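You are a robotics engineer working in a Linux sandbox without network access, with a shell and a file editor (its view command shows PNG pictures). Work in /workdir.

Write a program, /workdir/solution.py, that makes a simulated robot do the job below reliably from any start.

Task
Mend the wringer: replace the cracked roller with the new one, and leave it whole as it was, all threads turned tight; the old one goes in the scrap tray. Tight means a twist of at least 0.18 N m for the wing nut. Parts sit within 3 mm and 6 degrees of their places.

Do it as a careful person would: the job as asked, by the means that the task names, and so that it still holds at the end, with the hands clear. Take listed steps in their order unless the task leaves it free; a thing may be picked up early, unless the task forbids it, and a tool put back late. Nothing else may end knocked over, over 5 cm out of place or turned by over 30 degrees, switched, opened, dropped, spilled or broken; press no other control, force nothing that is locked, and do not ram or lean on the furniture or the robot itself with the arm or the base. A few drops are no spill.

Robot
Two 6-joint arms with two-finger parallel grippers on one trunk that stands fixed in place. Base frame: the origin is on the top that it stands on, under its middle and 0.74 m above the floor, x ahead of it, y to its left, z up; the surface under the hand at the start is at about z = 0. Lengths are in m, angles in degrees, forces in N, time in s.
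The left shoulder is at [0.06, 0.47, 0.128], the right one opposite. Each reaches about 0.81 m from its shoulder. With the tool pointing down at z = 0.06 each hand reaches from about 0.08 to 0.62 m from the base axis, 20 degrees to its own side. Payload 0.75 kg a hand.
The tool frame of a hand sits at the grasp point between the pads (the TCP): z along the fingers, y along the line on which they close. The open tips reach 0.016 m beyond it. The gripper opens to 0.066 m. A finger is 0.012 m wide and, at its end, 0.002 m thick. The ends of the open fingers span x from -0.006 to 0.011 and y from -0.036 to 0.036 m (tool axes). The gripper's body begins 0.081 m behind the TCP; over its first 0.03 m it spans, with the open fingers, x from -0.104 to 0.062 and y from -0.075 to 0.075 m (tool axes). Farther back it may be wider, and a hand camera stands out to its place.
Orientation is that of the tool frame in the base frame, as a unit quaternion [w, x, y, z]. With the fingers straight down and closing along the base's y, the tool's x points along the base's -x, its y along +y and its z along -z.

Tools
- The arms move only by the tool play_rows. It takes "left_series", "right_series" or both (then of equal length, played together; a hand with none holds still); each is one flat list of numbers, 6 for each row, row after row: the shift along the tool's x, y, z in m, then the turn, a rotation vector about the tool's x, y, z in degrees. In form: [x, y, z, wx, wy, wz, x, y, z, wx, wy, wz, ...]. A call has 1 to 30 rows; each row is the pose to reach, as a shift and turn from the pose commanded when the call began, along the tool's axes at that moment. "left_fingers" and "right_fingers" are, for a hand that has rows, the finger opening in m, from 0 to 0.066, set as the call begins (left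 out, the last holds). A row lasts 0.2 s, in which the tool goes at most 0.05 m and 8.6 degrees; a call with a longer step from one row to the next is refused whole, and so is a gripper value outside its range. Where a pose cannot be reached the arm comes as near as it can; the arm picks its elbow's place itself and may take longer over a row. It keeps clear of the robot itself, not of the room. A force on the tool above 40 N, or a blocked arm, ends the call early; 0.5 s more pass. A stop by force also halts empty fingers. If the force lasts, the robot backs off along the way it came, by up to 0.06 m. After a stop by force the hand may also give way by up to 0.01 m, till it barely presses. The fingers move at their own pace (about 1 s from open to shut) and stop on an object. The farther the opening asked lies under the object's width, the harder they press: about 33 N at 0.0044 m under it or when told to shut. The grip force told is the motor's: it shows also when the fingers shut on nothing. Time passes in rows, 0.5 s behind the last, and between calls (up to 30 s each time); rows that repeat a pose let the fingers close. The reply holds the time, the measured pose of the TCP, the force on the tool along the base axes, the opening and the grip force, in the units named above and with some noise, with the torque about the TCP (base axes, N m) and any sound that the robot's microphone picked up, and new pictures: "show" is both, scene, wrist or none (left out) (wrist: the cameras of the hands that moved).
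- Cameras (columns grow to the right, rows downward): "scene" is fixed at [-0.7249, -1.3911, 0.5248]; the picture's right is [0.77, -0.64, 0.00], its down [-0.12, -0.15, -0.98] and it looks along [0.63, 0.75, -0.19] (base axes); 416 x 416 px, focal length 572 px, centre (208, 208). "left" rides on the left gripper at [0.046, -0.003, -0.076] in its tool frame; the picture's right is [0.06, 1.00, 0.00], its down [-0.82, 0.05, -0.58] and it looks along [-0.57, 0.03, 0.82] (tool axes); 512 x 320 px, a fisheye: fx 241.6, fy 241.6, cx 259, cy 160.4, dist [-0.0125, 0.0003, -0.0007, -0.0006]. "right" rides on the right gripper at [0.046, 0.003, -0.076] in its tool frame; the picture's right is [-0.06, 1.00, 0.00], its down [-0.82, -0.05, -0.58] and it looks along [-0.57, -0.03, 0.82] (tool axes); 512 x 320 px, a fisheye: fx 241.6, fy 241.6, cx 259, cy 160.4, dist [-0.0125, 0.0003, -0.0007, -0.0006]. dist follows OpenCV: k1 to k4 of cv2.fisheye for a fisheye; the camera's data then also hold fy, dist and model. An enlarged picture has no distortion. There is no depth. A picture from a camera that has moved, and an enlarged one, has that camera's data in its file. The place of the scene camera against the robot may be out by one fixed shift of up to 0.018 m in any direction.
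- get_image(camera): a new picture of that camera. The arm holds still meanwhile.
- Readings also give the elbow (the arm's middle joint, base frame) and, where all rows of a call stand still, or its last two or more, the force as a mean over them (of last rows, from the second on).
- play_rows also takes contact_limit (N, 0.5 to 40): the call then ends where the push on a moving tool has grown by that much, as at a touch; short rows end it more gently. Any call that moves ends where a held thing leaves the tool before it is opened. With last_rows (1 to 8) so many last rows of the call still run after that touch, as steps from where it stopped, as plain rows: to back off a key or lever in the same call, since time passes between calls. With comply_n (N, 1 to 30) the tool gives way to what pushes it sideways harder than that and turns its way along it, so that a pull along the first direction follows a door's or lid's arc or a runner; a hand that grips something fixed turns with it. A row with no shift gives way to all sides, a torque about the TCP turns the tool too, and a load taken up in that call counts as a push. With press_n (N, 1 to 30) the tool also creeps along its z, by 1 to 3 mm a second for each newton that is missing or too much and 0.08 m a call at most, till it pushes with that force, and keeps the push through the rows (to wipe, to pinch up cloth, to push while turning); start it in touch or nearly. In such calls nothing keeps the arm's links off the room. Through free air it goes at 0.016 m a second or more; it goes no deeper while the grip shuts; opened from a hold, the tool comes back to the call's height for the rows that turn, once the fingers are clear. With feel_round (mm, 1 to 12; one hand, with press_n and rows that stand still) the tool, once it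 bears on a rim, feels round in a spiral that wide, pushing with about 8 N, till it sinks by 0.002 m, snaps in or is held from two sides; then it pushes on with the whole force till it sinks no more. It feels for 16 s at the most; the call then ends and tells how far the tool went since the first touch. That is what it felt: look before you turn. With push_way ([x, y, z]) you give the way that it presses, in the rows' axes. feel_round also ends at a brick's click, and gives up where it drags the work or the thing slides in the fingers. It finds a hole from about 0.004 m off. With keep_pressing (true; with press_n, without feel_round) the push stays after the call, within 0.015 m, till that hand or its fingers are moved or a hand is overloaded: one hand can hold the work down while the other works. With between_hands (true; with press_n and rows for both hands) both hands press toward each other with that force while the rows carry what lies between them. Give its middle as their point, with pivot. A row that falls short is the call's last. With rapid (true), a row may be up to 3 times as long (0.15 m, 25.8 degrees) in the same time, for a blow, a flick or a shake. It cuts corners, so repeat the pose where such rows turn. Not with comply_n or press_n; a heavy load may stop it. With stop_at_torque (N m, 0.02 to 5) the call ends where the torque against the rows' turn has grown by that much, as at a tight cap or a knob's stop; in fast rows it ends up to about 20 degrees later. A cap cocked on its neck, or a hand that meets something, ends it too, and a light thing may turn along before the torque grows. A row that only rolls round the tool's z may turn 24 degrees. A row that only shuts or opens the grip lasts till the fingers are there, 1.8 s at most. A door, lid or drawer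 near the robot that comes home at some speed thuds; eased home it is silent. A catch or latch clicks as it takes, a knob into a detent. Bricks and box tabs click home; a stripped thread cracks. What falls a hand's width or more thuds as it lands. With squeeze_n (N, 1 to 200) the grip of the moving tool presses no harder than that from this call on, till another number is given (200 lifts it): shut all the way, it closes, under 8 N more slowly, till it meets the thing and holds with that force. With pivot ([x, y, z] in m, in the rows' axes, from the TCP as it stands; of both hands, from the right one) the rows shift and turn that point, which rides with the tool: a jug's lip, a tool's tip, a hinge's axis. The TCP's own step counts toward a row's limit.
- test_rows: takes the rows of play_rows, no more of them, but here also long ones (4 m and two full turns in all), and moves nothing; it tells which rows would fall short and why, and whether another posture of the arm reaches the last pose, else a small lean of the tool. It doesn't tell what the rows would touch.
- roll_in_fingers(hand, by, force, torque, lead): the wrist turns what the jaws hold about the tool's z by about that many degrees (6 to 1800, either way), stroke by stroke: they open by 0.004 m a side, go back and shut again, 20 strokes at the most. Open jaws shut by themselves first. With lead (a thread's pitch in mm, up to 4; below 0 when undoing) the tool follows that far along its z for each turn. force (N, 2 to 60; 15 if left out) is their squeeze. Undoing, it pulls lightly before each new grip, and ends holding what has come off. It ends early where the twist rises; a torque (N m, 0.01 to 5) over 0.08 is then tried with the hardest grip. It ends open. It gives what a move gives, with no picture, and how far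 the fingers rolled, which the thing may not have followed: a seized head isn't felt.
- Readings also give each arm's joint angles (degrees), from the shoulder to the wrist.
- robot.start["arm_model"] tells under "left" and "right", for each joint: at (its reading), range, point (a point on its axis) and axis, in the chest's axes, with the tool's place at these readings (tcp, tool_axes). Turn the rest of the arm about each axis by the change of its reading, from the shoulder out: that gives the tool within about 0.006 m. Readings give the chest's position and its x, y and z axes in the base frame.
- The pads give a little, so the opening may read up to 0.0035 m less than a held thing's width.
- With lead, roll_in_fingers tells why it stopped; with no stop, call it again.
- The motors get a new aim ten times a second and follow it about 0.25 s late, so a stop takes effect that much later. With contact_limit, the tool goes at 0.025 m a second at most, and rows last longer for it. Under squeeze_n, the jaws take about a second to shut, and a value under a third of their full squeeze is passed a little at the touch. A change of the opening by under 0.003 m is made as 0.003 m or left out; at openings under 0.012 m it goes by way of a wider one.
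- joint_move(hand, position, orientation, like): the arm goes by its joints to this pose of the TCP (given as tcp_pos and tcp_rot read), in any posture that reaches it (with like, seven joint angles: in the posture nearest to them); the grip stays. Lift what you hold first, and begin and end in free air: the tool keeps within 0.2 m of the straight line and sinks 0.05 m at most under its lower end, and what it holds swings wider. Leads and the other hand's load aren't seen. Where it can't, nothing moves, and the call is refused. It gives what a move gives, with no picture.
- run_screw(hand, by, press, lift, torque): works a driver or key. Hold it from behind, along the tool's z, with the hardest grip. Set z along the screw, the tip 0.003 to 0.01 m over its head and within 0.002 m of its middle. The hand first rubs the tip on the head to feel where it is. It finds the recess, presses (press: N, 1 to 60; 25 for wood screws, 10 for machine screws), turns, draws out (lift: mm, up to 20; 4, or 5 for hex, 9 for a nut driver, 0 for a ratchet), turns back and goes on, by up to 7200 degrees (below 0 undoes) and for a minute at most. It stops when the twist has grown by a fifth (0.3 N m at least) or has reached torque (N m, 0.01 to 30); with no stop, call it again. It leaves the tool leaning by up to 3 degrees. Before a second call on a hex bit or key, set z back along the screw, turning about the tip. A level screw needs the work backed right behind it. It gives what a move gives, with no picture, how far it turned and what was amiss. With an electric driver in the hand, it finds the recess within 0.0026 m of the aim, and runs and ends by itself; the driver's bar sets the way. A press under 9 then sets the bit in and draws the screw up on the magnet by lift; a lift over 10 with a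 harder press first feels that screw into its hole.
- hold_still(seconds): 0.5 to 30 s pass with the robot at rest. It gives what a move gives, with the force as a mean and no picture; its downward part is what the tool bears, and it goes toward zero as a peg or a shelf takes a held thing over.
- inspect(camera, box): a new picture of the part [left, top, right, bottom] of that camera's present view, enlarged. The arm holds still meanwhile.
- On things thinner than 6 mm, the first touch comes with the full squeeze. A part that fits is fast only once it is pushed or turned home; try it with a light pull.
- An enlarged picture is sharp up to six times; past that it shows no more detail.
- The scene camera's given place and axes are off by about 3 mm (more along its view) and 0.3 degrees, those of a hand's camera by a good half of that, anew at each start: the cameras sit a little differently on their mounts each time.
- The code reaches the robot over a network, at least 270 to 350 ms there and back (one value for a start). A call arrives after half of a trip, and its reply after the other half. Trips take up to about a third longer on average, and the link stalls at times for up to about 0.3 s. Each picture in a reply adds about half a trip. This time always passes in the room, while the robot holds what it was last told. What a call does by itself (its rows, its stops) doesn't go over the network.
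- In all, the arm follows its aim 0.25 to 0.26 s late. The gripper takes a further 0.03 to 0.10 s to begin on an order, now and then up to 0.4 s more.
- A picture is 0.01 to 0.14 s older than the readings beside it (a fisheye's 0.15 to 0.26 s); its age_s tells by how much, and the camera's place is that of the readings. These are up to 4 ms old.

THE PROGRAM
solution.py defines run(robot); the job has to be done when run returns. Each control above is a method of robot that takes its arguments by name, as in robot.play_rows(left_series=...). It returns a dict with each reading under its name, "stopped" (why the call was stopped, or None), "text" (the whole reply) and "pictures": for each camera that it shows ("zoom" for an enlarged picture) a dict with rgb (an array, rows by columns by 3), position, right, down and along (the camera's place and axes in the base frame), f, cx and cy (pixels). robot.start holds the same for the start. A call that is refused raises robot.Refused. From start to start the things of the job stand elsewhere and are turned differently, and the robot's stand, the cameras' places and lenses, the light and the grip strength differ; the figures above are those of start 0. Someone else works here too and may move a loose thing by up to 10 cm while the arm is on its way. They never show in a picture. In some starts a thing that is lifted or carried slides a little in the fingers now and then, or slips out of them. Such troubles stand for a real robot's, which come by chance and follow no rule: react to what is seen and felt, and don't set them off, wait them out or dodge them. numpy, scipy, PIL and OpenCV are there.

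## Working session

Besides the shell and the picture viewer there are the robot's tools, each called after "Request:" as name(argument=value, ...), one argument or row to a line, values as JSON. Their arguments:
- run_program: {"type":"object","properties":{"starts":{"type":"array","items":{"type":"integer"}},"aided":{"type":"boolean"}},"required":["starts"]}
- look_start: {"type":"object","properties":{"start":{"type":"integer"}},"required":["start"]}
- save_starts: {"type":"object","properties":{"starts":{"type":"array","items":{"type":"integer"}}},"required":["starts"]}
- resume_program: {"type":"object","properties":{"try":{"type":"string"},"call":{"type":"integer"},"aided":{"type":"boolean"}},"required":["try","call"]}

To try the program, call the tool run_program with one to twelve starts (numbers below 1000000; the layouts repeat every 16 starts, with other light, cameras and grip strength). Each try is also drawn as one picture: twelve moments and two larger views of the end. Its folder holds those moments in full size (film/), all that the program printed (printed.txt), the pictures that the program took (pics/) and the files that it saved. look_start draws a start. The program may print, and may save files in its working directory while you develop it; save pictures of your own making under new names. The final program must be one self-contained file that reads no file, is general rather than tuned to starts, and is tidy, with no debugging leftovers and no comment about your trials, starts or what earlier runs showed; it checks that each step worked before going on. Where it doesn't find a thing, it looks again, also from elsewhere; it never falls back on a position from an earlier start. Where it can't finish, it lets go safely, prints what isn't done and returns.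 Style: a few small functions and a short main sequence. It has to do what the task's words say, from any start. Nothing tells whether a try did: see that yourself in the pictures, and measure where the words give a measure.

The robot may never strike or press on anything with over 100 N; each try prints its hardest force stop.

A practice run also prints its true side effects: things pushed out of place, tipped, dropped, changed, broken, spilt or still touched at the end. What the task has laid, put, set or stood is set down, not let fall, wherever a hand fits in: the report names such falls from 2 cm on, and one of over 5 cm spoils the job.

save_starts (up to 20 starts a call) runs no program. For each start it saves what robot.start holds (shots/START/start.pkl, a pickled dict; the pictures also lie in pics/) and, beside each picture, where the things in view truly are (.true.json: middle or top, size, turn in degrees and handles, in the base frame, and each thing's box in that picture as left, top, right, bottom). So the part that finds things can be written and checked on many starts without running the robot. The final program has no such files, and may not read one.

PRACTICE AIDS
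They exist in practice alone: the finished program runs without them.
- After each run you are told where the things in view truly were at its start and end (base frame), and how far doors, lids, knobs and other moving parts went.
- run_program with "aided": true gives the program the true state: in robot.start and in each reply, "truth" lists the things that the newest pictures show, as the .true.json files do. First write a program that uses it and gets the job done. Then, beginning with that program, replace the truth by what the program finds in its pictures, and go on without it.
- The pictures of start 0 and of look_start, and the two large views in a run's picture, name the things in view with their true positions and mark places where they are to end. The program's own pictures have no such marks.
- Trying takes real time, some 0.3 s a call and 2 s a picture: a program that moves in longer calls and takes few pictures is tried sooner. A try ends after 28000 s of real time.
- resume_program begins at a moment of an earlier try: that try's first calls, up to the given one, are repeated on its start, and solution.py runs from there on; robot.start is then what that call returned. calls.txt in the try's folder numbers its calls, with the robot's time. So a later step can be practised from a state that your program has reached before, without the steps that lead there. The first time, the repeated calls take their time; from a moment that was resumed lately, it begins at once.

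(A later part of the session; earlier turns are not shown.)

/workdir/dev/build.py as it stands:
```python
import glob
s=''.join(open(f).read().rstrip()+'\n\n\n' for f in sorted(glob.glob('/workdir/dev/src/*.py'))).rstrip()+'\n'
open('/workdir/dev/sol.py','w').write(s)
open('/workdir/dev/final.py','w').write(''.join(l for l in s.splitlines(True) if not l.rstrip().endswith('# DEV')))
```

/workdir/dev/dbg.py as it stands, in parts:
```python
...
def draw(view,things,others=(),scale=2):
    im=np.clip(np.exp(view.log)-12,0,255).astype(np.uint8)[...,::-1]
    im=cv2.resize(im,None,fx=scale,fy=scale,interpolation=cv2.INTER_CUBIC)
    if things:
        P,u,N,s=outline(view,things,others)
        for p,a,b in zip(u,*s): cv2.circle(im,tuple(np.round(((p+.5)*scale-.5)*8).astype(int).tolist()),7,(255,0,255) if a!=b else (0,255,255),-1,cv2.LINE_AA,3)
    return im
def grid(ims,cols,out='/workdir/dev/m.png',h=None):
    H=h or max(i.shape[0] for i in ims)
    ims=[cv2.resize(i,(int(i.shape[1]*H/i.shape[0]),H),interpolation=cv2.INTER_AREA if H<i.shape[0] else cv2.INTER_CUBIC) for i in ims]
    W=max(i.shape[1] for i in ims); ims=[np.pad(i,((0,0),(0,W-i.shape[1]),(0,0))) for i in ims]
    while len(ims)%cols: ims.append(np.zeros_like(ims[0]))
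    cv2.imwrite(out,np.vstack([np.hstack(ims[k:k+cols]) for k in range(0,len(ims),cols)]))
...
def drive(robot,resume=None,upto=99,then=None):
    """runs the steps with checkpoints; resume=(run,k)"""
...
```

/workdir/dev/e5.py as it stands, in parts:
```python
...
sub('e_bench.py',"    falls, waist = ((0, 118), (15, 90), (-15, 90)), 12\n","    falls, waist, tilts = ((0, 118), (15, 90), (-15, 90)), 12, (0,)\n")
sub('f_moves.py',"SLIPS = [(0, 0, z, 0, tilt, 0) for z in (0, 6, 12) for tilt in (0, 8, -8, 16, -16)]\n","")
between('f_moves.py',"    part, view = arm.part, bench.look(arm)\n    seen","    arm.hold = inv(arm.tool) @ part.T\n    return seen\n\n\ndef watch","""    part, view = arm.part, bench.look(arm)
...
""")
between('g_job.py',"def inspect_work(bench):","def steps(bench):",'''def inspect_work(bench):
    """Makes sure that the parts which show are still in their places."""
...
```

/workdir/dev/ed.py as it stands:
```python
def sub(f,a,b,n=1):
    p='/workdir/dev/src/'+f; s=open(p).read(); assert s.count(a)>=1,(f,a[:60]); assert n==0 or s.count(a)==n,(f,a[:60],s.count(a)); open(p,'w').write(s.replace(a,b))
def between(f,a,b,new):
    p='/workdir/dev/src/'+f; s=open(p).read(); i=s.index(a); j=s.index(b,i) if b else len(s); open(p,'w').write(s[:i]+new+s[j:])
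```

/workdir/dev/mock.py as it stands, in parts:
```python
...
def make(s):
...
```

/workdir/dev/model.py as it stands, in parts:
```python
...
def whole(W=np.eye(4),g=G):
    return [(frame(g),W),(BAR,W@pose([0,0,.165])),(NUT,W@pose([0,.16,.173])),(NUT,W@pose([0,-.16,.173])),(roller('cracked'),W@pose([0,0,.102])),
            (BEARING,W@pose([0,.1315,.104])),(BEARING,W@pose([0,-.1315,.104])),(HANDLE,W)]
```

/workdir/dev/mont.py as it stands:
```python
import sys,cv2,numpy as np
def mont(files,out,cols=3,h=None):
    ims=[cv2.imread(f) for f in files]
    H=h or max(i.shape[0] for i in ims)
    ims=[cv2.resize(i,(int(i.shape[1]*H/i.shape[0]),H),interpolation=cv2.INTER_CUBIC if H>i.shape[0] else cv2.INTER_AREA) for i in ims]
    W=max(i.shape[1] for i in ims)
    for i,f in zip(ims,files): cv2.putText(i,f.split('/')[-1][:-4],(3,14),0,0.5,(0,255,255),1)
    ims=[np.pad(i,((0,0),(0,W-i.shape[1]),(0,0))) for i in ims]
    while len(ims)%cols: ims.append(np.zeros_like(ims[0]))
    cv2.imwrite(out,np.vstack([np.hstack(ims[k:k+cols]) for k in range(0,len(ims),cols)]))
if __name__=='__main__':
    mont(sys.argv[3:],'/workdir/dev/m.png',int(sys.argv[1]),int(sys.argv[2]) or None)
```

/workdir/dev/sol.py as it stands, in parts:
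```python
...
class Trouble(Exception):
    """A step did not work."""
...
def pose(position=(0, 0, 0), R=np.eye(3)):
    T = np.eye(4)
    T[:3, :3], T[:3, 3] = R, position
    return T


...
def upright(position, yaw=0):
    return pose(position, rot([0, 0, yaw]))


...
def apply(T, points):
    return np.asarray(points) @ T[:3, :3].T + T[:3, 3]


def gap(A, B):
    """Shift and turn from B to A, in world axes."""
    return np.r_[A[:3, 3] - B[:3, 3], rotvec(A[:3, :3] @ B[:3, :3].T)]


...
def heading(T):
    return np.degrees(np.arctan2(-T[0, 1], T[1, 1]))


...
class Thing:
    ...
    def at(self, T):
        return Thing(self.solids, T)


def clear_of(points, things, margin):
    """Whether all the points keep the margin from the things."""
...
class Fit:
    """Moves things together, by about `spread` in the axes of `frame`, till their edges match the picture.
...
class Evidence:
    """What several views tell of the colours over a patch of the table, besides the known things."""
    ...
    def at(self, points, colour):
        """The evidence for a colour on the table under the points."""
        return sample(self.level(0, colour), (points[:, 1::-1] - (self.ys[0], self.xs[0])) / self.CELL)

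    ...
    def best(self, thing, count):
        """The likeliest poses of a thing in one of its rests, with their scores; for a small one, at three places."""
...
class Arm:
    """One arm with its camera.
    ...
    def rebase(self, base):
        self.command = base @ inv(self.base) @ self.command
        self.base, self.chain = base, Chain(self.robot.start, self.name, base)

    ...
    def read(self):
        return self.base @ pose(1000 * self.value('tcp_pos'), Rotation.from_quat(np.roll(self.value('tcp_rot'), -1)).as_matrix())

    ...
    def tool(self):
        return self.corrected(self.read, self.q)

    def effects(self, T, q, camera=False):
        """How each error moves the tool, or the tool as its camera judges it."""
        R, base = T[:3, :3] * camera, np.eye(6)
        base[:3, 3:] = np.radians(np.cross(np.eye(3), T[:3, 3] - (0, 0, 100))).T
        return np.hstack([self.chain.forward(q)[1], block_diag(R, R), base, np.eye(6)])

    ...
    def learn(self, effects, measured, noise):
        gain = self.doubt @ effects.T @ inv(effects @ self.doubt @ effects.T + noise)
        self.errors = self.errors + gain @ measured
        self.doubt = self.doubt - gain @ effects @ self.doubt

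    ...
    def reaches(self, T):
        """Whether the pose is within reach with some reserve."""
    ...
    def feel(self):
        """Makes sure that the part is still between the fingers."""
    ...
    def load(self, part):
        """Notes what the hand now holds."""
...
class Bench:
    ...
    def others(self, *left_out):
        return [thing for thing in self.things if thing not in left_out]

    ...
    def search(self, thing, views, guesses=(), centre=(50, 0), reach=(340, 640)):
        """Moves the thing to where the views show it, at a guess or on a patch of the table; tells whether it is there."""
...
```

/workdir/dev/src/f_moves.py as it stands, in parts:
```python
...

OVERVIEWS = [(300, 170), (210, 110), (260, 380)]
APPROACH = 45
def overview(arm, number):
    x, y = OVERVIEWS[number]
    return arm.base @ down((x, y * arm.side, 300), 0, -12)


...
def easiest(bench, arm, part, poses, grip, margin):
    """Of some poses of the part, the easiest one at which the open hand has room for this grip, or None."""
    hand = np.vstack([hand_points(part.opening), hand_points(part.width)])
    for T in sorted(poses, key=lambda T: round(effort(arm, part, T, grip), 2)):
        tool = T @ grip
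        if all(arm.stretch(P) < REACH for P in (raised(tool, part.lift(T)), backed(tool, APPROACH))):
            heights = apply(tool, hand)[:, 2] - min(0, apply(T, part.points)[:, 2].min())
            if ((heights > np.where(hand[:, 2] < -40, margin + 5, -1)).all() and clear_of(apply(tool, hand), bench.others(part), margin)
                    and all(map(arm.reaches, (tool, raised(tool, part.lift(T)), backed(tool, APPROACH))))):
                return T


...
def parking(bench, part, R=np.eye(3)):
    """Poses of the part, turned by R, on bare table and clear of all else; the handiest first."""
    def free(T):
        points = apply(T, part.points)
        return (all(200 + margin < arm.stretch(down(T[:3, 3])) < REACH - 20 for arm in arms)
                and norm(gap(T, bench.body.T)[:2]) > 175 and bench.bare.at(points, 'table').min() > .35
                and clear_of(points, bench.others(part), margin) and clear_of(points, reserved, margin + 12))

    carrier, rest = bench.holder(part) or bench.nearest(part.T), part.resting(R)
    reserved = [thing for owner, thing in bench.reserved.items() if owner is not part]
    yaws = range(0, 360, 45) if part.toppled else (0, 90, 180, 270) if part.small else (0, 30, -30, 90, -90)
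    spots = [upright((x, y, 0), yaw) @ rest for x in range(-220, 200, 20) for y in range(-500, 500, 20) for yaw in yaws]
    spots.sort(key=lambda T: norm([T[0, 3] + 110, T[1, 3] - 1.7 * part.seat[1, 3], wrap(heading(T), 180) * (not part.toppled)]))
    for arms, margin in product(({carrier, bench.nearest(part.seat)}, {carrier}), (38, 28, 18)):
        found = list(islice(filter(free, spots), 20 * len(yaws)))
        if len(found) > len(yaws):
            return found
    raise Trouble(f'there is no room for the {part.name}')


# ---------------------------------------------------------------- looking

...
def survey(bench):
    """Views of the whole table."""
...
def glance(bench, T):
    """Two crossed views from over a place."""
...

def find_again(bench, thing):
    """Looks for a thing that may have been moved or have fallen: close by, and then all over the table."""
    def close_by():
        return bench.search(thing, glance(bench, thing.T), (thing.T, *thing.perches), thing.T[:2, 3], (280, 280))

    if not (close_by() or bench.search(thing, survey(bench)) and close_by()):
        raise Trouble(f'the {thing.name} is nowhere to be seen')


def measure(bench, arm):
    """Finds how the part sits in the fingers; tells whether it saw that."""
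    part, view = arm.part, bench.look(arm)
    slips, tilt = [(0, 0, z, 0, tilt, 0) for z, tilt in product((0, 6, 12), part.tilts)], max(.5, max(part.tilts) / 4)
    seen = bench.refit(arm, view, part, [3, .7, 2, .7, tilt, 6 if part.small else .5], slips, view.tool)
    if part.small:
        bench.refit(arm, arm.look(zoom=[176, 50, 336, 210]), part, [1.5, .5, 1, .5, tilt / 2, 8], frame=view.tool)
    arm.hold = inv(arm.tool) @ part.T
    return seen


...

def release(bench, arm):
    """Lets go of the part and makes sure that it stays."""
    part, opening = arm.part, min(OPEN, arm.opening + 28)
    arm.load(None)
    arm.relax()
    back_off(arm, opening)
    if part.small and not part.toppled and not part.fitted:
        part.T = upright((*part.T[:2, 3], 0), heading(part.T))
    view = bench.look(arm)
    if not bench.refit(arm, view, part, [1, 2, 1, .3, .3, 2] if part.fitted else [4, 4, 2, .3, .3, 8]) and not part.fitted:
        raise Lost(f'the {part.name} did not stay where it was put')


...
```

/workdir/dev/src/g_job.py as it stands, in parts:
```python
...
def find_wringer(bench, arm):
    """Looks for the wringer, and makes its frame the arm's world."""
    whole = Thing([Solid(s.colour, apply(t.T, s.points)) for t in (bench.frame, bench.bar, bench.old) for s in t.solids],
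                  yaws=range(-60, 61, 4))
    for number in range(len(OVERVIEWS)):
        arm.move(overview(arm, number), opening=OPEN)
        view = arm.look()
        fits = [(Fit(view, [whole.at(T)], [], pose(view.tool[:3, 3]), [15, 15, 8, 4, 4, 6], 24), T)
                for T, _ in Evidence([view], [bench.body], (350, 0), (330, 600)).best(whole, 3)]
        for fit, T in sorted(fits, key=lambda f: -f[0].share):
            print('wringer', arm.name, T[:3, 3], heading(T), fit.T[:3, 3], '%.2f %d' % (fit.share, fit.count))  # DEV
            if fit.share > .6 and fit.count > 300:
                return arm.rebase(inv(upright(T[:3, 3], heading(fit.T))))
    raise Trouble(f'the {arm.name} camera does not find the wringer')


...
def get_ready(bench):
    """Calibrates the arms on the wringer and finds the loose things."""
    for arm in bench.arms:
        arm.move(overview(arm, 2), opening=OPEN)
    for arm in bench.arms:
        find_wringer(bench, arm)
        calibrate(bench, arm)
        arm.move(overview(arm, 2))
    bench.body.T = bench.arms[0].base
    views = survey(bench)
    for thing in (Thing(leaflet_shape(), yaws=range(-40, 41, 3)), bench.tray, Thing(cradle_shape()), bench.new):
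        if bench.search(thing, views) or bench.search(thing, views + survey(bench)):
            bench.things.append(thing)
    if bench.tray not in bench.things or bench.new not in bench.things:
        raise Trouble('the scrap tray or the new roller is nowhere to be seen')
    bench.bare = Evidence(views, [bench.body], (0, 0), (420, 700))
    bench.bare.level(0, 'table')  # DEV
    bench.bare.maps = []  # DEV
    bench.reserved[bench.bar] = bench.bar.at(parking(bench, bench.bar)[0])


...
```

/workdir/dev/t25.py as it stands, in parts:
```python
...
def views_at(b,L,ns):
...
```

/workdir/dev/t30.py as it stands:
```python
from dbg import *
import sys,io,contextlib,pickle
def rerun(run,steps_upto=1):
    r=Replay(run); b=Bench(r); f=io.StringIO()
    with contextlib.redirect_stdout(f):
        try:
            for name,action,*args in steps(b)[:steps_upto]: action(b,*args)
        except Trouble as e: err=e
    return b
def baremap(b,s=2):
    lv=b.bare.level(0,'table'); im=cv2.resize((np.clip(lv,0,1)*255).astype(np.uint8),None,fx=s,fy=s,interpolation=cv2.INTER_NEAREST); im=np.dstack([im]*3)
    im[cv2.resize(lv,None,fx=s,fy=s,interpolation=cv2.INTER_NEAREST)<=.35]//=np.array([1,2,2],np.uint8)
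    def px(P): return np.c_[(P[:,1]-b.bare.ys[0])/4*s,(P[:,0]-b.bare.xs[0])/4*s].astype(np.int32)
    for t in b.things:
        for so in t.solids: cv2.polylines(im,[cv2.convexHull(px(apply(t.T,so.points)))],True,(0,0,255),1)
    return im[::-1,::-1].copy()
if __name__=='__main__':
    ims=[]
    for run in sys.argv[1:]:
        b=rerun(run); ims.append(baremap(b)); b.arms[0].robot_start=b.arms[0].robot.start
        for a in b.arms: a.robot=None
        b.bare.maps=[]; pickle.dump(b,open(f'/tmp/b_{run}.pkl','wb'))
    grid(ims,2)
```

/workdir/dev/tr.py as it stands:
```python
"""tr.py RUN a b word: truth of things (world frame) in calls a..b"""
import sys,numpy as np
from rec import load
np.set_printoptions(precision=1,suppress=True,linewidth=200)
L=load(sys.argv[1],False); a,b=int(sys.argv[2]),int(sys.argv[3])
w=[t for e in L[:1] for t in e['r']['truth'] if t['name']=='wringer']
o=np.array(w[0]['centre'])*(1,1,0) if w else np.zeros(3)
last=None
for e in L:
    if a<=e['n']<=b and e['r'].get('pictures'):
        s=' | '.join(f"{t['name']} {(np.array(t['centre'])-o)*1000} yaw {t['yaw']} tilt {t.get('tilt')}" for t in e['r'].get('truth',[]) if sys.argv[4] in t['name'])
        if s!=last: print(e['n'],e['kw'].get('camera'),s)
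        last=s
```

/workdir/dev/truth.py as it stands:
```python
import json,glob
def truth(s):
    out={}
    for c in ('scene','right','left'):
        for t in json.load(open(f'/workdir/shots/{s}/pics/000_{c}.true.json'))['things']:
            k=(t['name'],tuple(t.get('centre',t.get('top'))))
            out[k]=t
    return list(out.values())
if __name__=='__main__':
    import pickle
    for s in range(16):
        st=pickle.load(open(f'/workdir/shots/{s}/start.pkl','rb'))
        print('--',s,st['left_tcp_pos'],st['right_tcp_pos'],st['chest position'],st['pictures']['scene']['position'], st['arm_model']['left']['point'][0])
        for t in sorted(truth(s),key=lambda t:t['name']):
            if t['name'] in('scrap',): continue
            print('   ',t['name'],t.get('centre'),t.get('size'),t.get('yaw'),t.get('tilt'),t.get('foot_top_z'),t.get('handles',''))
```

View /workdir/dev/m.png

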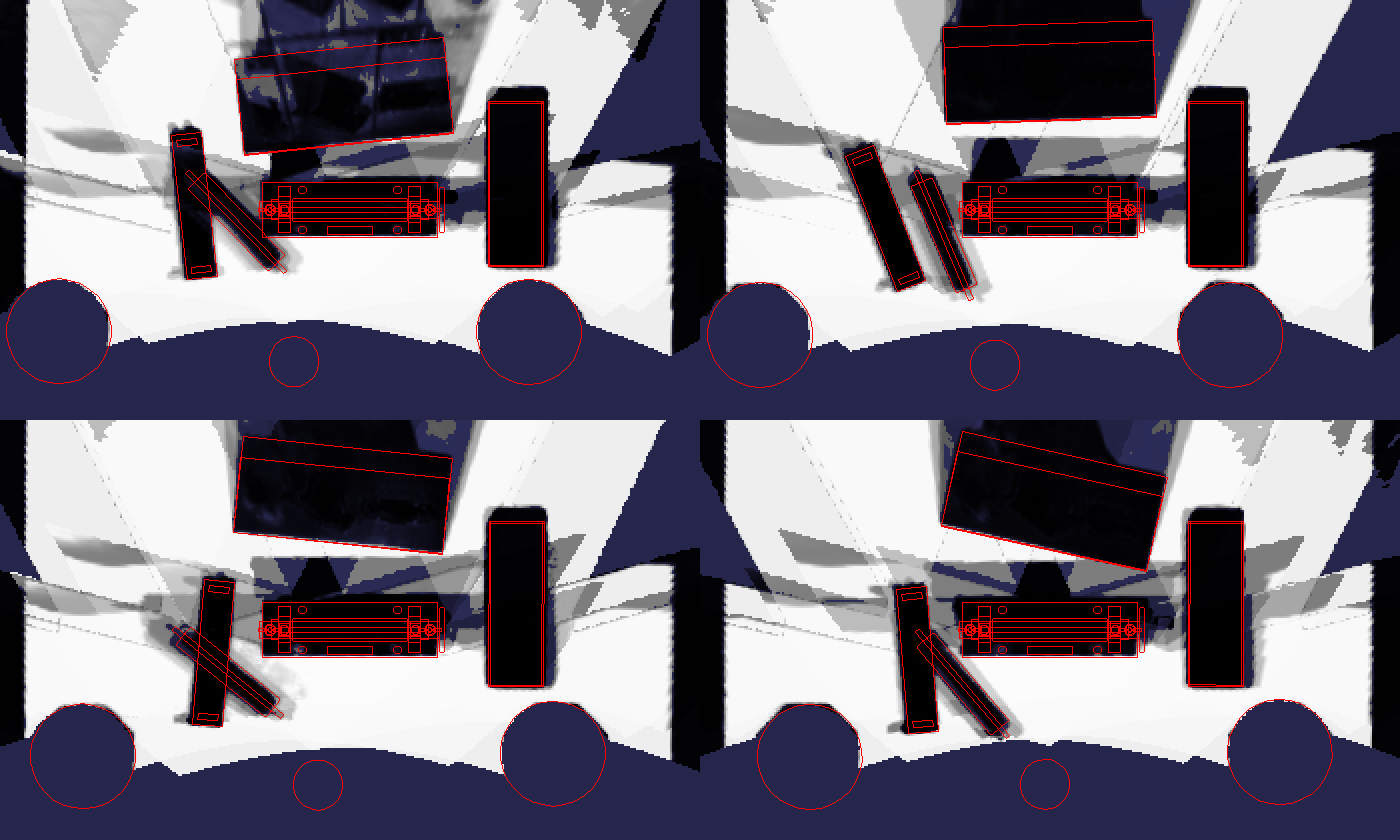

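```bash
cd /workdir && grep -H "^wringer" runs/02[13]*/detail.txt | sed 's#runs/##; s#/detail.txt:wringer##' | cut -c1-110 | awk '{print}' | sed 's/\.999999[0-9]*//; s/\.00000[0-9]*//' | head -52; for r in runs/02[13]*; do echo -n "$(basename $r) "; grep "   cal " $r/detail.txt | head -10 | awk '{printf "%s ", $(NF-1)}'; echo; done
```

```text
021_start16 left [280. -72.   0.] -12.0 [303.66 -67.22   8.03] 0.76 479
021_start16 right [308. -60.   0.] -0.0 [309.76 -53.46   6.26] 0.78 614
021_start18 left [ 304. -104.    0.] -0.0 [ 304.01 -110.98   -1.95] 0.77 401
021_start18 right [ 320. -108.    0.] -4.0 [ 321.85 -126.16   -8.74] 0.81 627
021_start19 left [ 308. -112.    0.] -0.0 [ 306.01 -111.54    3.82] 0.79 380
021_start19 right [ 304. -104.    0.] 4.0 [ 297.58 -107.54    1.05] 0.79 600
021_start20 left [240.   8.   0.] -4.0 [235.67  -3.13   2.47] 0.83 519
021_start20 right [256. -32.   0.] -0.0 [256.78 -12.33   0.46] 0.82 582
021_start22 left [328. -28.   0.] 4.0 [332.   -51.94  -9.65] 0.71 485
021_start22 right [280. -56.   0.] -8.0 [298.17 -58.62   0.27] 0.78 593
021_start23 left [312. -72.   0.] -0.0 [307.13 -73.35  12.31] 0.82 456
021_start23 right [292. -68.   0.] -0.0 [299.85 -54.35  -1.27] 0.79 635
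021_start25 left [312. -52.   0.] 4.0 [315.42 -62.92   1.83] 0.69 475
021_start25 right [316. -72.   0.] -0.0 [315.45 -72.97  -7.93] 0.71 638
021_start26 left [280. -72.   0.] -12.0 [300.6 -68.5   5.5] 0.82 476
021_start26 right [308. -60.   0.] -0.0 [298.76 -61.68   2.39] 0.78 601
021_start27 left [316. -76.   0.] -4.0 [328.69 -87.76 -19.59] 0.80 429
021_start27 right [ 300. -144.    0.] 8.0 [ 294.42 -107.87    4.21] 0.77 630
021_start28 left [324. -16.   0.] -0.0 [333.6  -24.86 -24.58] 0.77 544
021_start28 right [292. -60.   0.] 4.0 [284.28 -58.46   5.71] 0.78 617
021_start30 left [312.  20.   0.] -0.0 [312.5    1.76  -9.33] 0.72 557
021_start30 right [320.  -4.   0.] -0.0 [322.    -3.88  -1.58] 0.78 566
021_start31 left [272.  80.   0.] 4.0 [271.6   85.1   -5.04] 0.79 631
021_start31 right [252.  52.   0.] 12.0 [282.93  85.69 -13.19] 0.88 439
023_start13 left [304. -48.   0.] -0.0 [305.72 -48.11  -9.76] 0.77 510
023_start13 right [308. -72.   0.] 4.0 [307.32 -71.06  -6.75] 0.78 603
023_start16 left [280. -72.   0.] -12.0 [303.47 -67.62   7.49] 0.77 490
023_start16 right [304. -36.   0.] -8.0 [309.77 -53.46   6.38] 0.77 616
023_start17 left [272. -60.   0.] -19 [314.32 -58.24  -1.33] 0.81 479
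023_start18 left [300. -88.   0.] 4.0 [ 303.96 -111.03   -1.74] 0.80 396
023_start18 right [ 320. -144.    0.] -0.0 [ 321.6  -126.3    -9.08] 0.80 627
023_start19 left [ 308. -112.    0.] -0.0 [ 306.11 -111.91    3.57] 0.82 385
023_start19 right [ 304. -108.    0.] 4.0 [ 297.78 -107.63    0.27] 0.78 594
023_start21 left [300. -60.   0.] -0.0 [297.17 -59.04   1.95] 0.79 486
023_start21 right [296. -68.   0.] -0.0 [307.43 -51.8    3.01] 0.77 627
023_start23 left [284. -80.   0.] -12.0 [307.01 -73.49  13.04] 0.80 461
023_start23 right [292. -68.   0.] -0.0 [300.08 -54.77  -1.35] 0.77 620
023_start24 left [320. -48.   0.] -0.0 [327.39 -36.01 -16.1 ] 0.76 514
023_start24 right [320. -72.   0.] -4.0 [321.96 -68.58  -5.55] 0.80 574
023_start25 left [312. -56.   0.] 4.0 [315.16 -62.56   1.64] 0.69 478
023_start25 right [320. -88.   0.] 4.0 [315.65 -72.75  -8.15] 0.72 595
023_start30 left [312.  20.   0.] -0.0 [312.48   1.82  -9.17] 0.73 564
023_start30 right [316.  -4.   0.] -0.0 [321.76  -3.87  -1.6 ] 0.76 563
023_start31 left [296.  88.   0.] -8.0 [271.52  85.36  -4.8 ] 0.76 638
023_start31 right [276.  52.   0.] -0.0 [282.93  85.83 -13.4 ] 0.90 440
023_start8 left [316. -44.   0.] 4.0 [326.69 -36.72 -18.36] 0.77 517
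023_start8 right [320. -68.   0.] -4.0 [316.35 -68.07  -0.81] 0.75 614
021_start16 0.74 0.81 0.76 0.84 0.86 0.77 0.81 0.83 0.81 0.78 
021_start18 0.79 0.77 0.81 0.85 0.82 0.80 0.82 0.83 0.77 0.77 
021_start19 0.83 0.81 0.81 0.83 0.82 0.81 0.81 0.85 0.82 0.81 
021_start20 0.87 0.83 0.79 0.84 0.85 0.82 0.82 0.84 0.83 0.84 
021_start22 0.70 0.79 0.77 0.86 0.82 0.75 0.82 0.77 0.78 0.78 
021_start23 0.81 0.81 0.85 0.88 0.85 0.81 0.84 0.82 0.84 0.81 
021_start25 0.70 0.75 0.75 0.78 0.79 0.73 0.79 0.73 0.79 0.74 
021_start26 0.82 0.81 0.80 0.83 0.83 0.80 0.84 0.80 0.80 0.80 
021_start27 0.80 0.78 0.81 0.81 0.81 0.77 0.85 0.83 0.80 0.81 
021_start28 0.74 0.81 0.81 0.86 0.83 0.79 0.85 0.79 0.81 0.81 
021_start30 0.73 0.82 0.84 0.83 0.84 0.81 0.83 0.82 0.77 0.82 
021_start31 0.77 0.77 0.81 0.80 0.80 0.86 0.79 0.84 0.82 0.80 
023_start13 0.79 0.80 0.83 0.80 0.83 0.83 0.85 0.83 0.80 0.81 
023_start16 0.74 0.82 0.76 0.83 0.84 0.75 0.81 0.85 0.78 0.78 
023_start17 0.22 0.41 0.21 0.26 0.45 
023_start18 0.79 0.77 0.81 0.83 0.82 0.80 0.82 0.84 0.78 0.78 
023_start19 0.81 0.80 0.83 0.83 0.83 0.80 0.81 0.85 0.83 0.82 
023_start21 0.80 0.76 0.82 0.85 0.83 0.79 0.84 0.82 0.79 0.81 
023_start23 0.77 0.80 0.85 0.86 0.85 0.78 0.84 0.80 0.84 0.83 
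023_start24 0.77 0.82 0.86 0.87 0.85 0.83 0.81 0.79 0.78 0.79 
023_start25 0.69 0.75 0.74 0.78 0.81 0.72 0.79 0.71 0.80 0.77 
023_start30 0.75 0.81 0.76 0.82 0.84 0.79 0.82 0.85 0.78 0.81 
023_start31 0.75 0.77 0.79 0.82 0.80 0.89 0.82 0.85 0.83 0.81 
023_start8 0.80 0.80 0.82 0.84 0.82 0.75 0.83 0.80 0.84 0.81 
```

```bash
cd /workdir && python3 dev/tr.py 023_start30 540 596 bar 2>&1 | cut -c1-170 | head; ls runs/023_start30/fit_05[3-6]*; rm -f dev/m.png; python3 dev/mont.py 3 320 runs/023_start30/fit_0511.jpg runs/023_start30/fit_0520.jpg runs/023_start30/fit_0535.jpg runs/023_start30/fit_0538.jpg runs/023_start30/fit_0561.jpg runs/023_start30/fit_0564.jpg
```

```text
542 left pressure bar [310. -77. 200.] yaw 90.0 tilt 0
546 left pressure bar [307. -78. 203.] yaw 90.0 tilt 0
561 right pressure bar [311. -75. 172.] yaw 90.0 tilt 12
564 right pressure bar [310. -75. 206.] yaw 90.0 tilt 0
566 right pressure bar [310. -75. 207.] yaw 90.0 tilt 0
568 right pressure bar [310. -76. 206.] yaw 90.0 tilt 1
570 right pressure bar [309. -76. 207.] yaw 90.0 tilt 1
572 right pressure bar [309. -76. 205.] yaw 90.0 tilt 1
574 right pressure bar [310. -75. 206.] yaw 90.0 tilt 1
578 right pressure bar [311. -74. 208.] yaw 90.0 tilt 1
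runs/023_start30/fit_0535.jpg
runs/023_start30/fit_0538.jpg
runs/023_start30/fit_0542.jpg
runs/023_start30/fit_0546.jpg
runs/023_start30/fit_0561.jpg
runs/023_start30/fit_0564.jpg
runs/023_start30/fit_0566.jpg
runs/023_start30/fit_0568.jpg
```

View /workdir/dev/m.png

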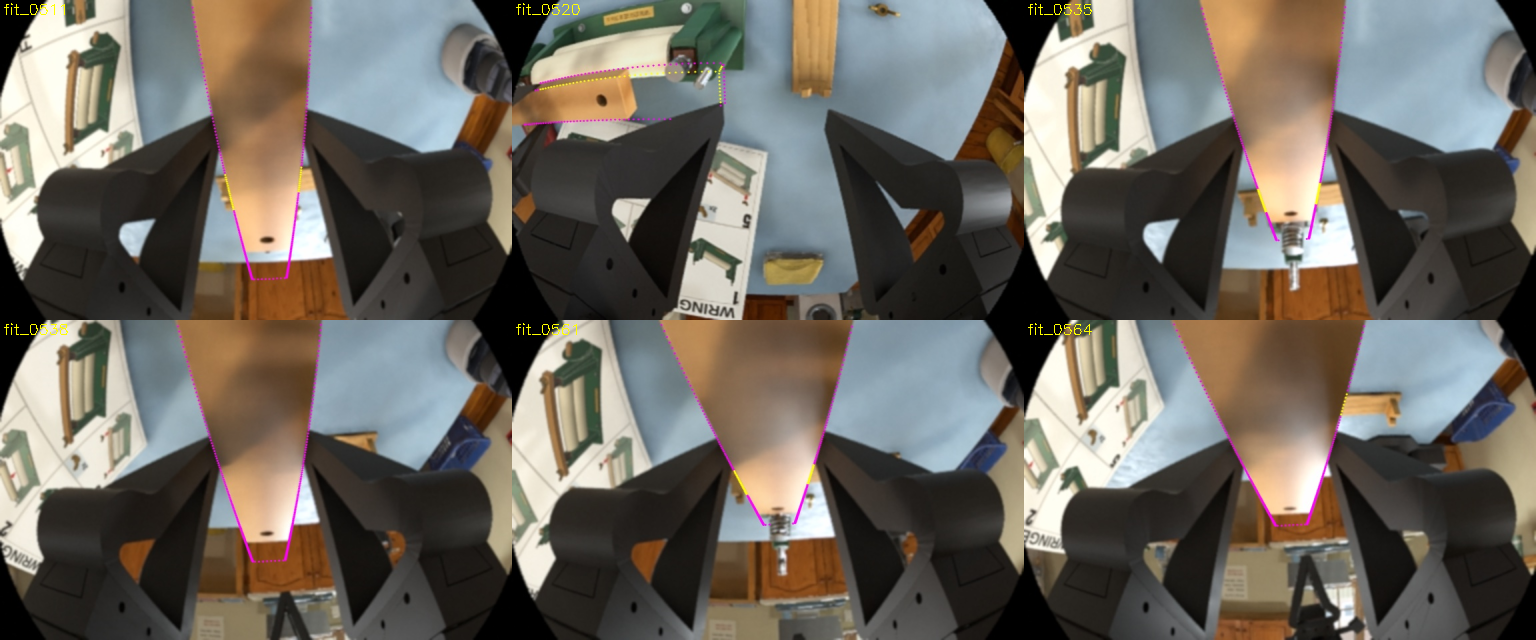

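```bash
cd /workdir/dev && cat > e6.py <<'EOF'
from ed import *
sub('g_job.py',"""                return arm.rebase(inv(upright(T[:3, 3], heading(fit.T))))
""","""                arm.rebase(inv(upright((*fit.T[:2, 3], 0), heading(fit.T))))
                return arm.learn(arm.effects(arm.read, arm.q, camera=True), gap(inv(fit.T) @ view.tool, arm.tool), np.eye(6))
""")
sub('g_job.py',"""        fits = [(Fit(view, [whole.at(T)], [], pose(view.tool[:3, 3]), [15, 15, 8, 4, 4, 6], 24), T)
                for T, _ in Evidence([view], [bench.body], (350, 0), (330, 600)).best(whole, 3)]
        for fit, T in sorted(fits, key=lambda f: -f[0].share):
            print('wringer', arm.name, T[:3, 3], heading(T), fit.T[:3, 3], '%.2f %d' % (fit.share, fit.count))  # DEV
""","""        fits = [Fit(view, [whole.at(T)], [], pose(view.tool[:3, 3]), [15, 15, 8, 4, 4, 6], 24)
                for T, _ in Evidence([view], [bench.body], (350, 0), (330, 600)).best(whole, 5)]
        for fit in sorted(fits, key=lambda fit: -fit.share):
            print('wringer', arm.name, fit.T[:3, 3], ['%.2f %d' % (f.share, f.count) for f in fits])  # DEV
""")
sub('g_job.py',"Evidence(views, [bench.body], (0, 0), (420, 700))","Evidence(views, bench.things, (0, 0), (420, 700))")
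sub('f_moves.py',"""            heights = apply(tool, hand)[:, 2] - min(0, apply(T, part.points)[:, 2].min())
            if ((heights > np.where(hand[:, 2] < -40, margin + 5, -1)).all() and clear_of(apply(tool, hand), bench.others(part), margin)
                    and all(""","""            points = apply(tool, hand)
            if (points[hand[:, 2] < -40, 2].min() > margin + 5 and clear_of(points, bench.others(part), margin)
                    and all(""")
sub('f_moves.py',"""        if len(found) > len(yaws):
            return found
    raise Trouble(f'there is no room for the {part.name}')
""","""        if len(found) > len(yaws):
            break
    if not found:
        raise Trouble(f'there is no room for the {part.name}')
    return found
""")
between('f_moves.py',"def find_again(bench, thing):","def measure(",'''def find_again(bench, thing):
    """Looks for a thing that may have been moved or have fallen. Only views of the whole table show a long one's ends."""
    def close_by():
        return bench.search(thing, glance(bench, thing.T), guesses, thing.T[:2, 3], (280, 280))

    def all_over():
        return bench.search(thing, glance(bench, thing.T) + survey(bench), guesses)

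    guesses = thing.T, *thing.perches
    if not (close_by() or all_over() and close_by() if thing.small else all_over() or all_over()):
        raise Trouble(f'the {thing.name} is nowhere to be seen')


''')
sub('f_moves.py',"""            release(bench, arm)
            failures = 0
        except Lost""","""            release(bench, arm)
            find_again(bench, part)
            failures = 0
        except Lost""")
EOF
python3 e6.py && python3 build.py && cat > t31.py <<'EOF'
from dbg import *
from t30 import baremap
from t25 import views_at
import sys,io,contextlib,pickle
ims=[]
for run in sys.argv[1:]:
    o=pickle.load(open(f'/tmp/b_{run}.pkl','rb')); L=load(run); b=o
    ns=[e['n'] for e in L if e['name']=='get_image' and e['n']<=41][-6:]
    with contextlib.redirect_stdout(io.StringIO()): V=views_at(b,L,ns)
    b.bare=Evidence(V,b.things,(0,0),(420,700)); im=baremap(b)
    try:
        P=parking(b,b.bar); print(run,len(P),[(*T[:2,3].round().tolist(),round(heading(T))) for T in P[:6]])
    except Trouble as e: print(run,e)
    ims.append(im)
    if '18' in run: ims2=[draw(v,v.own,(),1) for v in V[:2]]
grid(ims[:2]+ims2,2)
EOF
rm -f m.png; python3 t31.py 023_start18 023_start19 023_start24 023_start30
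```

```text
023_start18 2 [(-180.0, -60.0, 0), (-200.0, -40.0, 0)]
023_start19 2 [(-100.0, -60.0, 0), (-160.0, -80.0, 0)]
023_start24 12 [(80.0, -460.0, 90), (80.0, -460.0, -90), (100.0, -460.0, 90), (100.0, -460.0, -90), (120.0, -460.0, 90), (120.0, -460.0, -90)]
023_start30 36 [(80.0, -460.0, 90), (80.0, -460.0, -90), (100.0, -460.0, 90), (100.0, -460.0, -90), (120.0, -460.0, 90), (120.0, -460.0, -90)]
```

View /workdir/dev/m.png

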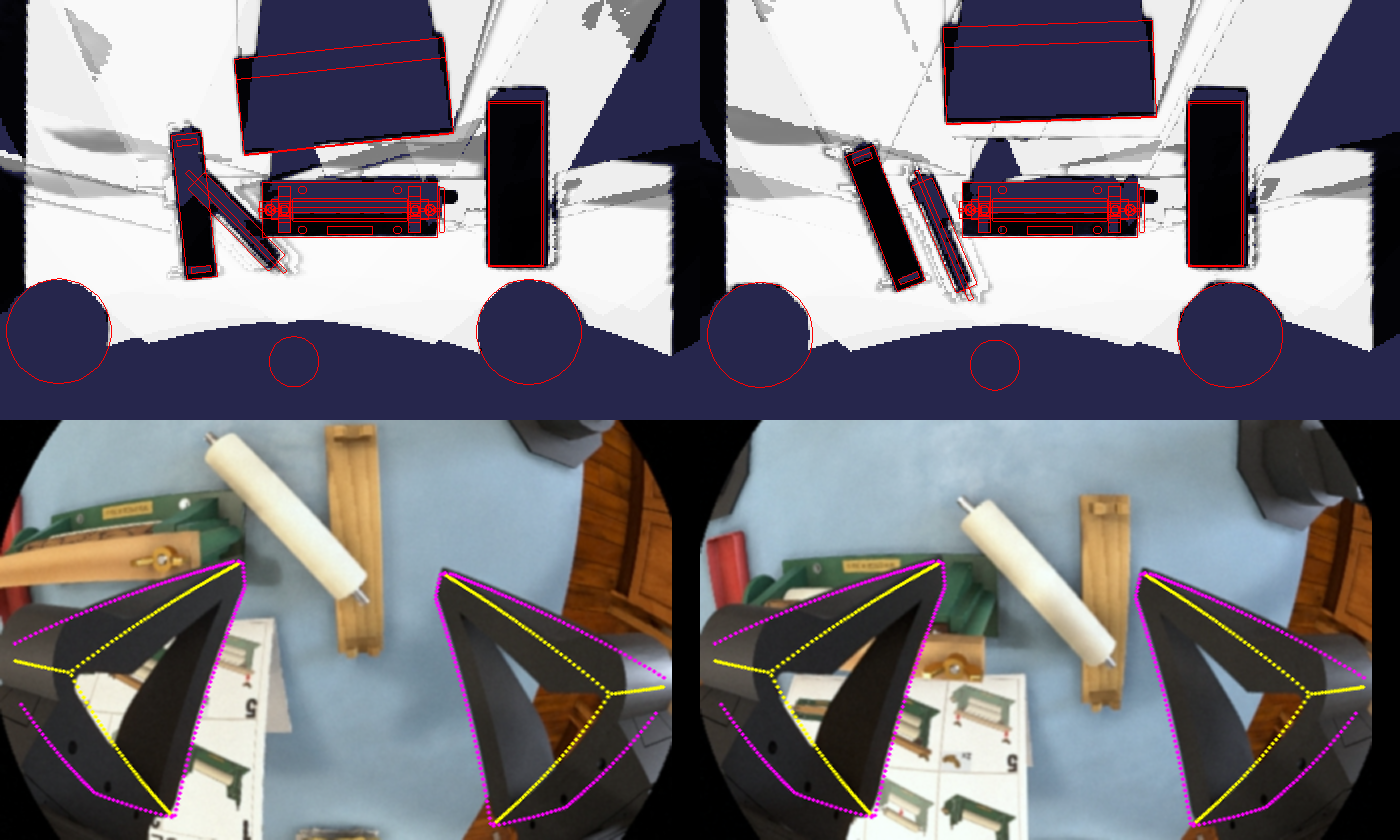

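```bash
cd /workdir/dev && cat > e7.py <<'EOF'
from ed import *
sub('f_moves.py',"OVERVIEWS = [(300, 170), (210, 110), (260, 380)]","OVERVIEWS = [(300, 170), (210, 110), (260, 380), (420, 490)]")
EOF
python3 e7.py && python3 build.py && cat > t32.py <<'EOF'
from mock import *
for s in (0,2,15):
    b=make(s); print([[a.reaches(overview(a,k)) for k in range(4)] for a in b.arms])
    f=io.StringIO()
    with contextlib.redirect_stdout(f): survey(b); survey(b)
    print(f.getvalue()[:600] if s==2 else len(f.getvalue().splitlines()))
EOF
python3 t32.py; cd ..; (python3 dev/mock.py q 0 2 3 4 5 6 7 8 > /tmp/m1.txt 2>&1 &) ; python3 dev/mock.py q 1 9 10 11 12 13 14 15 2>&1 | tail -20; sleep 5; cat /tmp/m1.txt
```

```text
[[np.True_, np.True_, np.True_, np.True_], [np.True_, np.True_, np.True_, np.True_]]
16
[[np.True_, np.True_, np.True_, np.True_], [np.True_, np.True_, np.True_, np.True_]]
   travel left 14 [[-50.0, 490.0, 300.0], [-10.0, 280.0, 300.0]]
   travel left 14 [[-10.0, 280.0, 300.0], [-100.0, 220.0, 300.0]]
   travel left 14 [[-100.0, 220.0, 300.0], [-50.0, 490.0, 300.0]]
   travel left 14 [[-50.0, 490.0, 300.0], [110.0, 600.0, 300.0]]
   travel right 14 [[-50.0, -270.0, 300.0], [-10.0, -60.0, 300.0]]
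   travel right 14 [[-10.0, -60.0, 300.0], [-100.0, 0.0, 300.0]]
   travel right 14 [[-100.0, 0.0, 300.0], [-50.0, -270.0, 300.0]]
   travel right 14 [[-50.0, -270.0, 300.0], [110.0, -380.0, 300.0]]
   travel left 14 [[110.0, 600.0, 300.0], [-10.0, 280.0, 300.0]]
   trav
[[np.True_, np.True_, np.True_, np.True_], [np.True_, np.True_, np.True_, np.True_]]
16
===== 1 22s robot 799 s
===== 9 25s robot 798 s
===== 10 21s robot 804 s
RANGE left [  58.42  -12.05  112.37  -21.02   70.42 -175.89]
RANGE left [  58.42  -12.58  109.28  -20.61   73.81 -177.24]
RANGE left [  58.42  -12.88  105.99  -20.28   77.17 -178.54]
RANGE left [  58.42  -12.96  102.5   -20.04   80.52 -179.79]
RANGE left [  58.42  -12.83   98.8   -19.87   83.87 -181.02]
RANGE left [  58.42  -12.83   98.8   -19.87   83.87 -181.02]
RANGE left [  58.42  -12.83   98.8   -19.87   83.87 -181.02]
===== 11 26s robot 796 s
===== 12 22s robot 801 s
===== 13 21s robot 792 s
===== 14 20s robot 789 s
===== 15 29s robot 801 s
===== 0 26s robot 797 s
===== 2 25s robot 802 s
===== 3 25s robot 794 s
===== 4 20s robot 796 s
===== 5 22s robot 794 s
===== 6 20s robot 790 s
===== 7 26s robot 799 s
===== 8 20s robot 790 s
```

```bash
cd /workdir && awk '/## 7/,/## 8/' runs/023_start25/detail.txt | cut -c1-150 | grep -v "cal " | grep -v "lower [12][0-9]" | head -70
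```

```text
## 7 putting in the new roller
  plan new roller left shift 25 lean -10 [-15.   1. 176.]
   travel right 14 [[51.0, -333.0, 200.0], [-55.0, -322.0, 301.0]]
   travel left 14 [[-51.0, 433.0, 301.0], [-88.0, 82.0, 105.0]]
   fit new roller [-0.1   0.19  0.04  0.1   0.   -0.04] 1.00 166
   shut new roller [-0.69  0.73 -0.52  0.31  0.07  0.13] 45.1 [-0.9  3.4  0. ]
   fit new roller [ 0.23  0.41  0.37 -0.24 -0.01 -0.01] 0.95 219
   travel left 14 [[-82.0, 92.0, 120.0], [-0.0, 25.0, 180.0]]
   fit new roller [ 0.5   0.05 -1.81  7.8  -0.01  1.4 ] 0.97 201
   travel right 14 [[-53.0, -324.0, 302.0], [-15.0, -215.0, 235.0]]
   fit new roller [-0.41  1.28  0.05  0.04  0.   -0.11] 0.72 76
   fit new roller [ 0.3  -0.29  0.01  0.36  0.    0.01] 0.53 76 0.53 0.47 0.39 0.37 0.31
   lower 30.0 [ 0.59 -0.22  3.24] [ 0.7  1.2 -6.5]
   lower 7.5 [-0.36 -2.56 12.38] [-0.4 -1.5 -2.1]
   fit new roller [ 0.1  -0.2  -0.11  2.01 -0.04  0.52] 0.97 199
  set down new roller [-0.57 -3.19 19.92  0.72 -1.04 -0.07]
  off by [-0.57 -3.19 19.92  0.72 -1.04 -0.07]
the new roller did not go home
!! at call 378
   travel left 14 [[-2.0, 25.0, 180.0], [0.0, 24.0, 180.0]]
   fit new roller [ 0.35 -0.01 -0.19  0.2   0.   -0.05] 0.98 199
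   fit new roller [-0.49  0.36 -0.12  0.42 -0.   -0.14] 0.66 73 0.66 0.64 0.56 0.52 0.50
   fit new roller [ 0.17 -0.43 -0.08  0.41 -0.   -0.1 ] 0.50 76 0.50 0.42 0.47 0.45 0.39
   lower 30.0 [-0.01 -0.18  0.85] [-0.3 -0.4 -6.3]
   fit new roller [-0.31 -0.15 -0.49  2.14  0.02 -0.05] 0.96 194
  set down new roller [-0.05 -2.74 30.78  1.2  -0.57 -0.31]
  off by [-0.05 -2.74 30.78  1.2  -0.57 -0.31]
the new roller did not go home
!! at call 394
   travel left 14 [[-0.0, 25.0, 180.0], [-0.0, 25.0, 180.0]]
   fit new roller [-0.01 -0.1  -0.08  0.68 -0.01  0.32] 0.76 142
   fit new roller [ 0.47  1.68  0.21 -0.52 -0.    0.03] 0.51 81 0.51 0.50 0.36 0.38 0.36
   fit new roller [ 0.03 -0.41 -0.01  0.03 -0.   -0.  ] 0.53 83 0.53 0.50 0.42 0.40 0.41
   lower 30.0 [-0.42 -0.99  3.33] [-0.1 -3.6 -0.3]
   fit new roller [ 0.27  0.15 -0.79  0.86 -0.03  0.44] 0.81 136
  set down new roller [-2.37 -2.59 31.43  0.05 -0.72 -0.07]
  off by [-2.37 -2.59 31.43  0.05 -0.72 -0.07]
the new roller did not go home
!! at call 411
   travel left 14 [[-1.0, 23.0, 225.0], [-23.0, 400.0, 225.0]]
   fit new roller [ 0.37  0.05  0.52 -0.11  0.98 -0.31] 0.98 187
   lower 0.0 [ 0.69 -0.97  1.63] [-4.1  0.3  2.7]
   lower -3.0 [ 1.89 -2.53  4.44] [-11.    4.2  12.8]
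   lower -5.0 [ 2.62 -3.19  6.28] [-10.3   5.   13.8]
   lower -7.0 [ 2.92 -3.21  7.77] [-14.8   6.8  19.8]
  set down new roller [ 2.89 -3.38  1.38 -0.8  -1.49 -0.45]
   fit new roller [-0.19 -2.19  0.83 -0.    0.15  0.86] 0.93 189
  plan new roller left shift 1 lean -10 [  0.  -2. -90.]
   travel right 14 [[-15.0, -213.0, 234.0], [-55.0, -322.0, 301.0]]
   travel left 14 [[-42.0, 396.0, 90.0], [10.0, 395.0, 90.0]]
   fit new roller [ 1.04  0.24 -1.29 -0.03  1.24 -0.11] 1.00 173
   shut new roller [ 0.56  0.24 -0.08  0.05 -0.14  0.02] 45.5 [-2.1  0.8  0. ]
   fit new roller [-0.08  0.76  0.39  0.05  0.14  0.11] 1.00 225
   travel left 14 [[5.0, 395.0, 180.0], [-120.0, 0.0, 180.0], [0.0, 2.0, 180.0]]
   fit new roller [ 0.66  0.23  0.19 -0.13 -0.04 -0.1 ] 0.95 226
   travel right 14 [[-56.0, -322.0, 300.0], [-15.0, -215.0, 235.0]]
   fit new roller [ 0.02  0.66  0.21 -0.17  0.   -0.01] 0.54 78 0.54 0.51 0.40 0.46 0.35
   fit new roller [-0.65 -0.61 -0.04  0.01  0.   -0.01] 0.53 73 0.53 0.59 0.46 0.43 0.39
   lower 30.0 [-0.58  2.12 -3.93] [-1.6  6.1 -8.2]
   lower 7.5 [-1.27  2.31 -5.13] [-1.2  1.1 -7.7]
   lower 0.0 [-0.67  1.78  1.08] [-1.   2.3 -6.1]
   lower -3.0 [-0.47  1.36  4.07] [-3.2  6.9 -6.8]
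   lower -5.0 [0.04 0.37 5.87] [ 2.  -6.3  4.4]
   lower -7.0 [-0.35  0.96  7.89] [-4.9  8.8 -5.6]
   fit new roller [ 0.09  0.12 -0.05  0.55 -0.01  0.15] 0.98 224
  set down new roller [ 0.18  0.92  0.1   0.02 -0.37  0.06]
   fit new roller [-0.22 -0.18  1.23  0.04  0.   -0.04] 1.00 178
== checkpoint 8 at call 463
## 8 putting in the left bearing
```

```bash
cd /workdir/dev && cat > t33.py <<'EOF'
import glob,os,numpy as np
from rec import load
np.set_printoptions(precision=0,suppress=True,linewidth=200)
for d in sorted(glob.glob('/workdir/runs/0[12]*')):
    if not os.path.exists(d+'/detail.txt') or 'left the tool' not in open(d+'/detail.txt').read(): continue
    L=load(os.path.basename(d),False); w=[t for t in L[0]['r']['truth'] if t['name']=='pressure bar'][0]; o=np.array(w['centre'])*(1,1,0)
    for i,e in enumerate(L):
        if 'left the tool' in str(e['r'].get('stopped')):
            a='left' if 'left_series' in e['kw'] else 'right'; prev=[x for x in L[:i] if 'left_tcp_pos' in x['r']][-1]
            print(os.path.basename(d),e['n'],a,'from',(np.array(prev['r'][a+'_tcp_pos'])-o)*1000,'at',(np.array(e['r'][a+'_tcp_pos'])-o)*1000,e['r']['stopped'][:18],'of',len(e['kw'][a+'_series'])//6,'w',prev['r'][a+'_grip_width'],'->',e['r'][a+'_grip_width'],[l for l in e['r']['text'].splitlines() if 'sound' in l or 'thud' in l])
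EOF
python3 t33.py
```

```text
020_start18 238 right from [   3. -164.  203.] at [   4. -165.  208.] stopped in row 4 ( of 6 w 0.0169 -> 0.0039 []
020_start19 232 right from [  -1. -161.  200.] at [  -2. -163.  209.] stopped in row 2 ( of 2 w 0.0169 -> 0.004 []
020_start19 233 right from [  -2. -163.  209.] at [  -1. -163.  219.] stopped in row 6 ( of 6 w 0.004 -> 0.0 []
020_start23 344 right from [ -2.   1. 118.] at [ -1.   2. 143.] stopped in row 6 ( of 10 w 0.0452 -> 0.0 []
020_start26 252 right from [  -2. -162.  200.] at [  -2. -164.  207.] stopped in row 2 ( of 2 w 0.0168 -> 0.0038 []
020_start26 253 right from [  -2. -164.  207.] at [  -2. -163.  218.] stopped in row 6 ( of 6 w 0.0038 -> 0.0 []
020_start30 151 left from [-116.  359.  118.] at [-116.  358.   36.] stopped in row 6 ( of 7 w 0.0167 -> 0.0 []
021_start20 135 left from [  1. 165. 210.] at [  4. 201. 208.] stopped in row 6 ( of 30 w 0.0166 -> 0.0038 []
021_start23 322 right from [   0. -127.  188.] at [ 123. -217.   66.] stopped in row 26  of 29 w 0.0165 -> 0.0 []
021_start25 143 left from [-160.  286.   33.] at [-162.  282.   27.] stopped in row 7 ( of 7 w 0.0171 -> 0.0038 []
021_start25 249 right from [   1. -165.  209.] at [  -6. -261.  181.] stopped in row 11  of 30 w 0.0171 -> 0.0 []
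021_start26 493 right from [-116.   -7.   32.] at [-120.   -7.  181.] stopped in row 8 ( of 21 w 0.0334 -> 0.0 ['heard: thud']
021_start30 547 left from [-55. 357.  35.] at [-56. 359. 130.] stopped in row 6 ( of 29 w 0.0168 -> 0.0 []
023_start30 289 right from [  81. -463.  200.] at [  78. -458.   31.] stopped in row 12  of 12 w 0.0333 -> 0.0 []
```

```bash
cd /workdir/dev && cat > drops.py <<'EOF'
"""dev: lets parts fall at random places of their carries"""
from dbg import *
import random
class S: left=None; done=set(); rng=None; p=.6; only=None; count=0; span=520
play0,load0=Arm.play,Arm.load
def load(self,part):
    load0(self,part)
    key=part and (part.name,S.step())
    if part and key not in S.done:
        S.done.add(key); S.left=S.rng.uniform(10,S.span) if S.rng.random()<S.p and (S.only is None or any(w in part.name for w in S.only)) else None
    else: S.left=None
def play(self,commands,opening=None,**o):
    if self.part and S.left is not None and not o:
        last=self.command
        for k,T in enumerate(commands):
            S.left-=norm(gap(T,last)[:3]); last=T
            if S.left<0 and k<len(commands)-3:
                S.left=None; part=self.part
                if k: play0(self,commands[:k])
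                self.part=None; print(f'DROP {part.name} at',part.T[:3,3].round(),'call',self.robot.n)
                play0(self,commands[k:k+3],min(66,self.opening+9)); self.part=part; part.T=self.tool@self.hold
                self.part=None; play0(self,[self.command],0); self.part=part
                self.feel(); return False
    return play0(self,commands,opening,**o)
Arm.play,Arm.load=play,load
def install(robot,salt=0,p=.6,only=None,span=520):
    S.rng=random.Random(str(robot.start['left_tcp_pos'])+str(salt)); S.p=p; S.only=only; S.span=span; S.step=lambda: len(glob.glob('ck_*.pkl'))
EOF
cat > /workdir/solution.py <<'EOF'
import sys; sys.path.insert(0,'/workdir/dev')
from dbg import *
import drops
def run(robot):
    drops.install(robot,0,.6)
    drive(robot)
EOF
grep -n "def checkpoint" -A8 rec.py; cp sol.py old/sol24.py
```

```text
38:def checkpoint(robot,name,state):
39-    with open(f'ck_{name}.pkl','wb') as f: _P(f).dump((robot.n,state))
40-    print(f'== checkpoint {name} at call {robot.n}',flush=True)
41-def restore(robot,run,name):
42-    import glob
43-    class U(pickle.Unpickler):
44-        def persistent_load(s,p): return robot
45-    d=sorted(glob.glob(f'/workdir/runs/{run}*'))[0]
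46-    robot.n,state=U(open(f'{d}/ck_{name}.pkl','rb')).load(); return state
```

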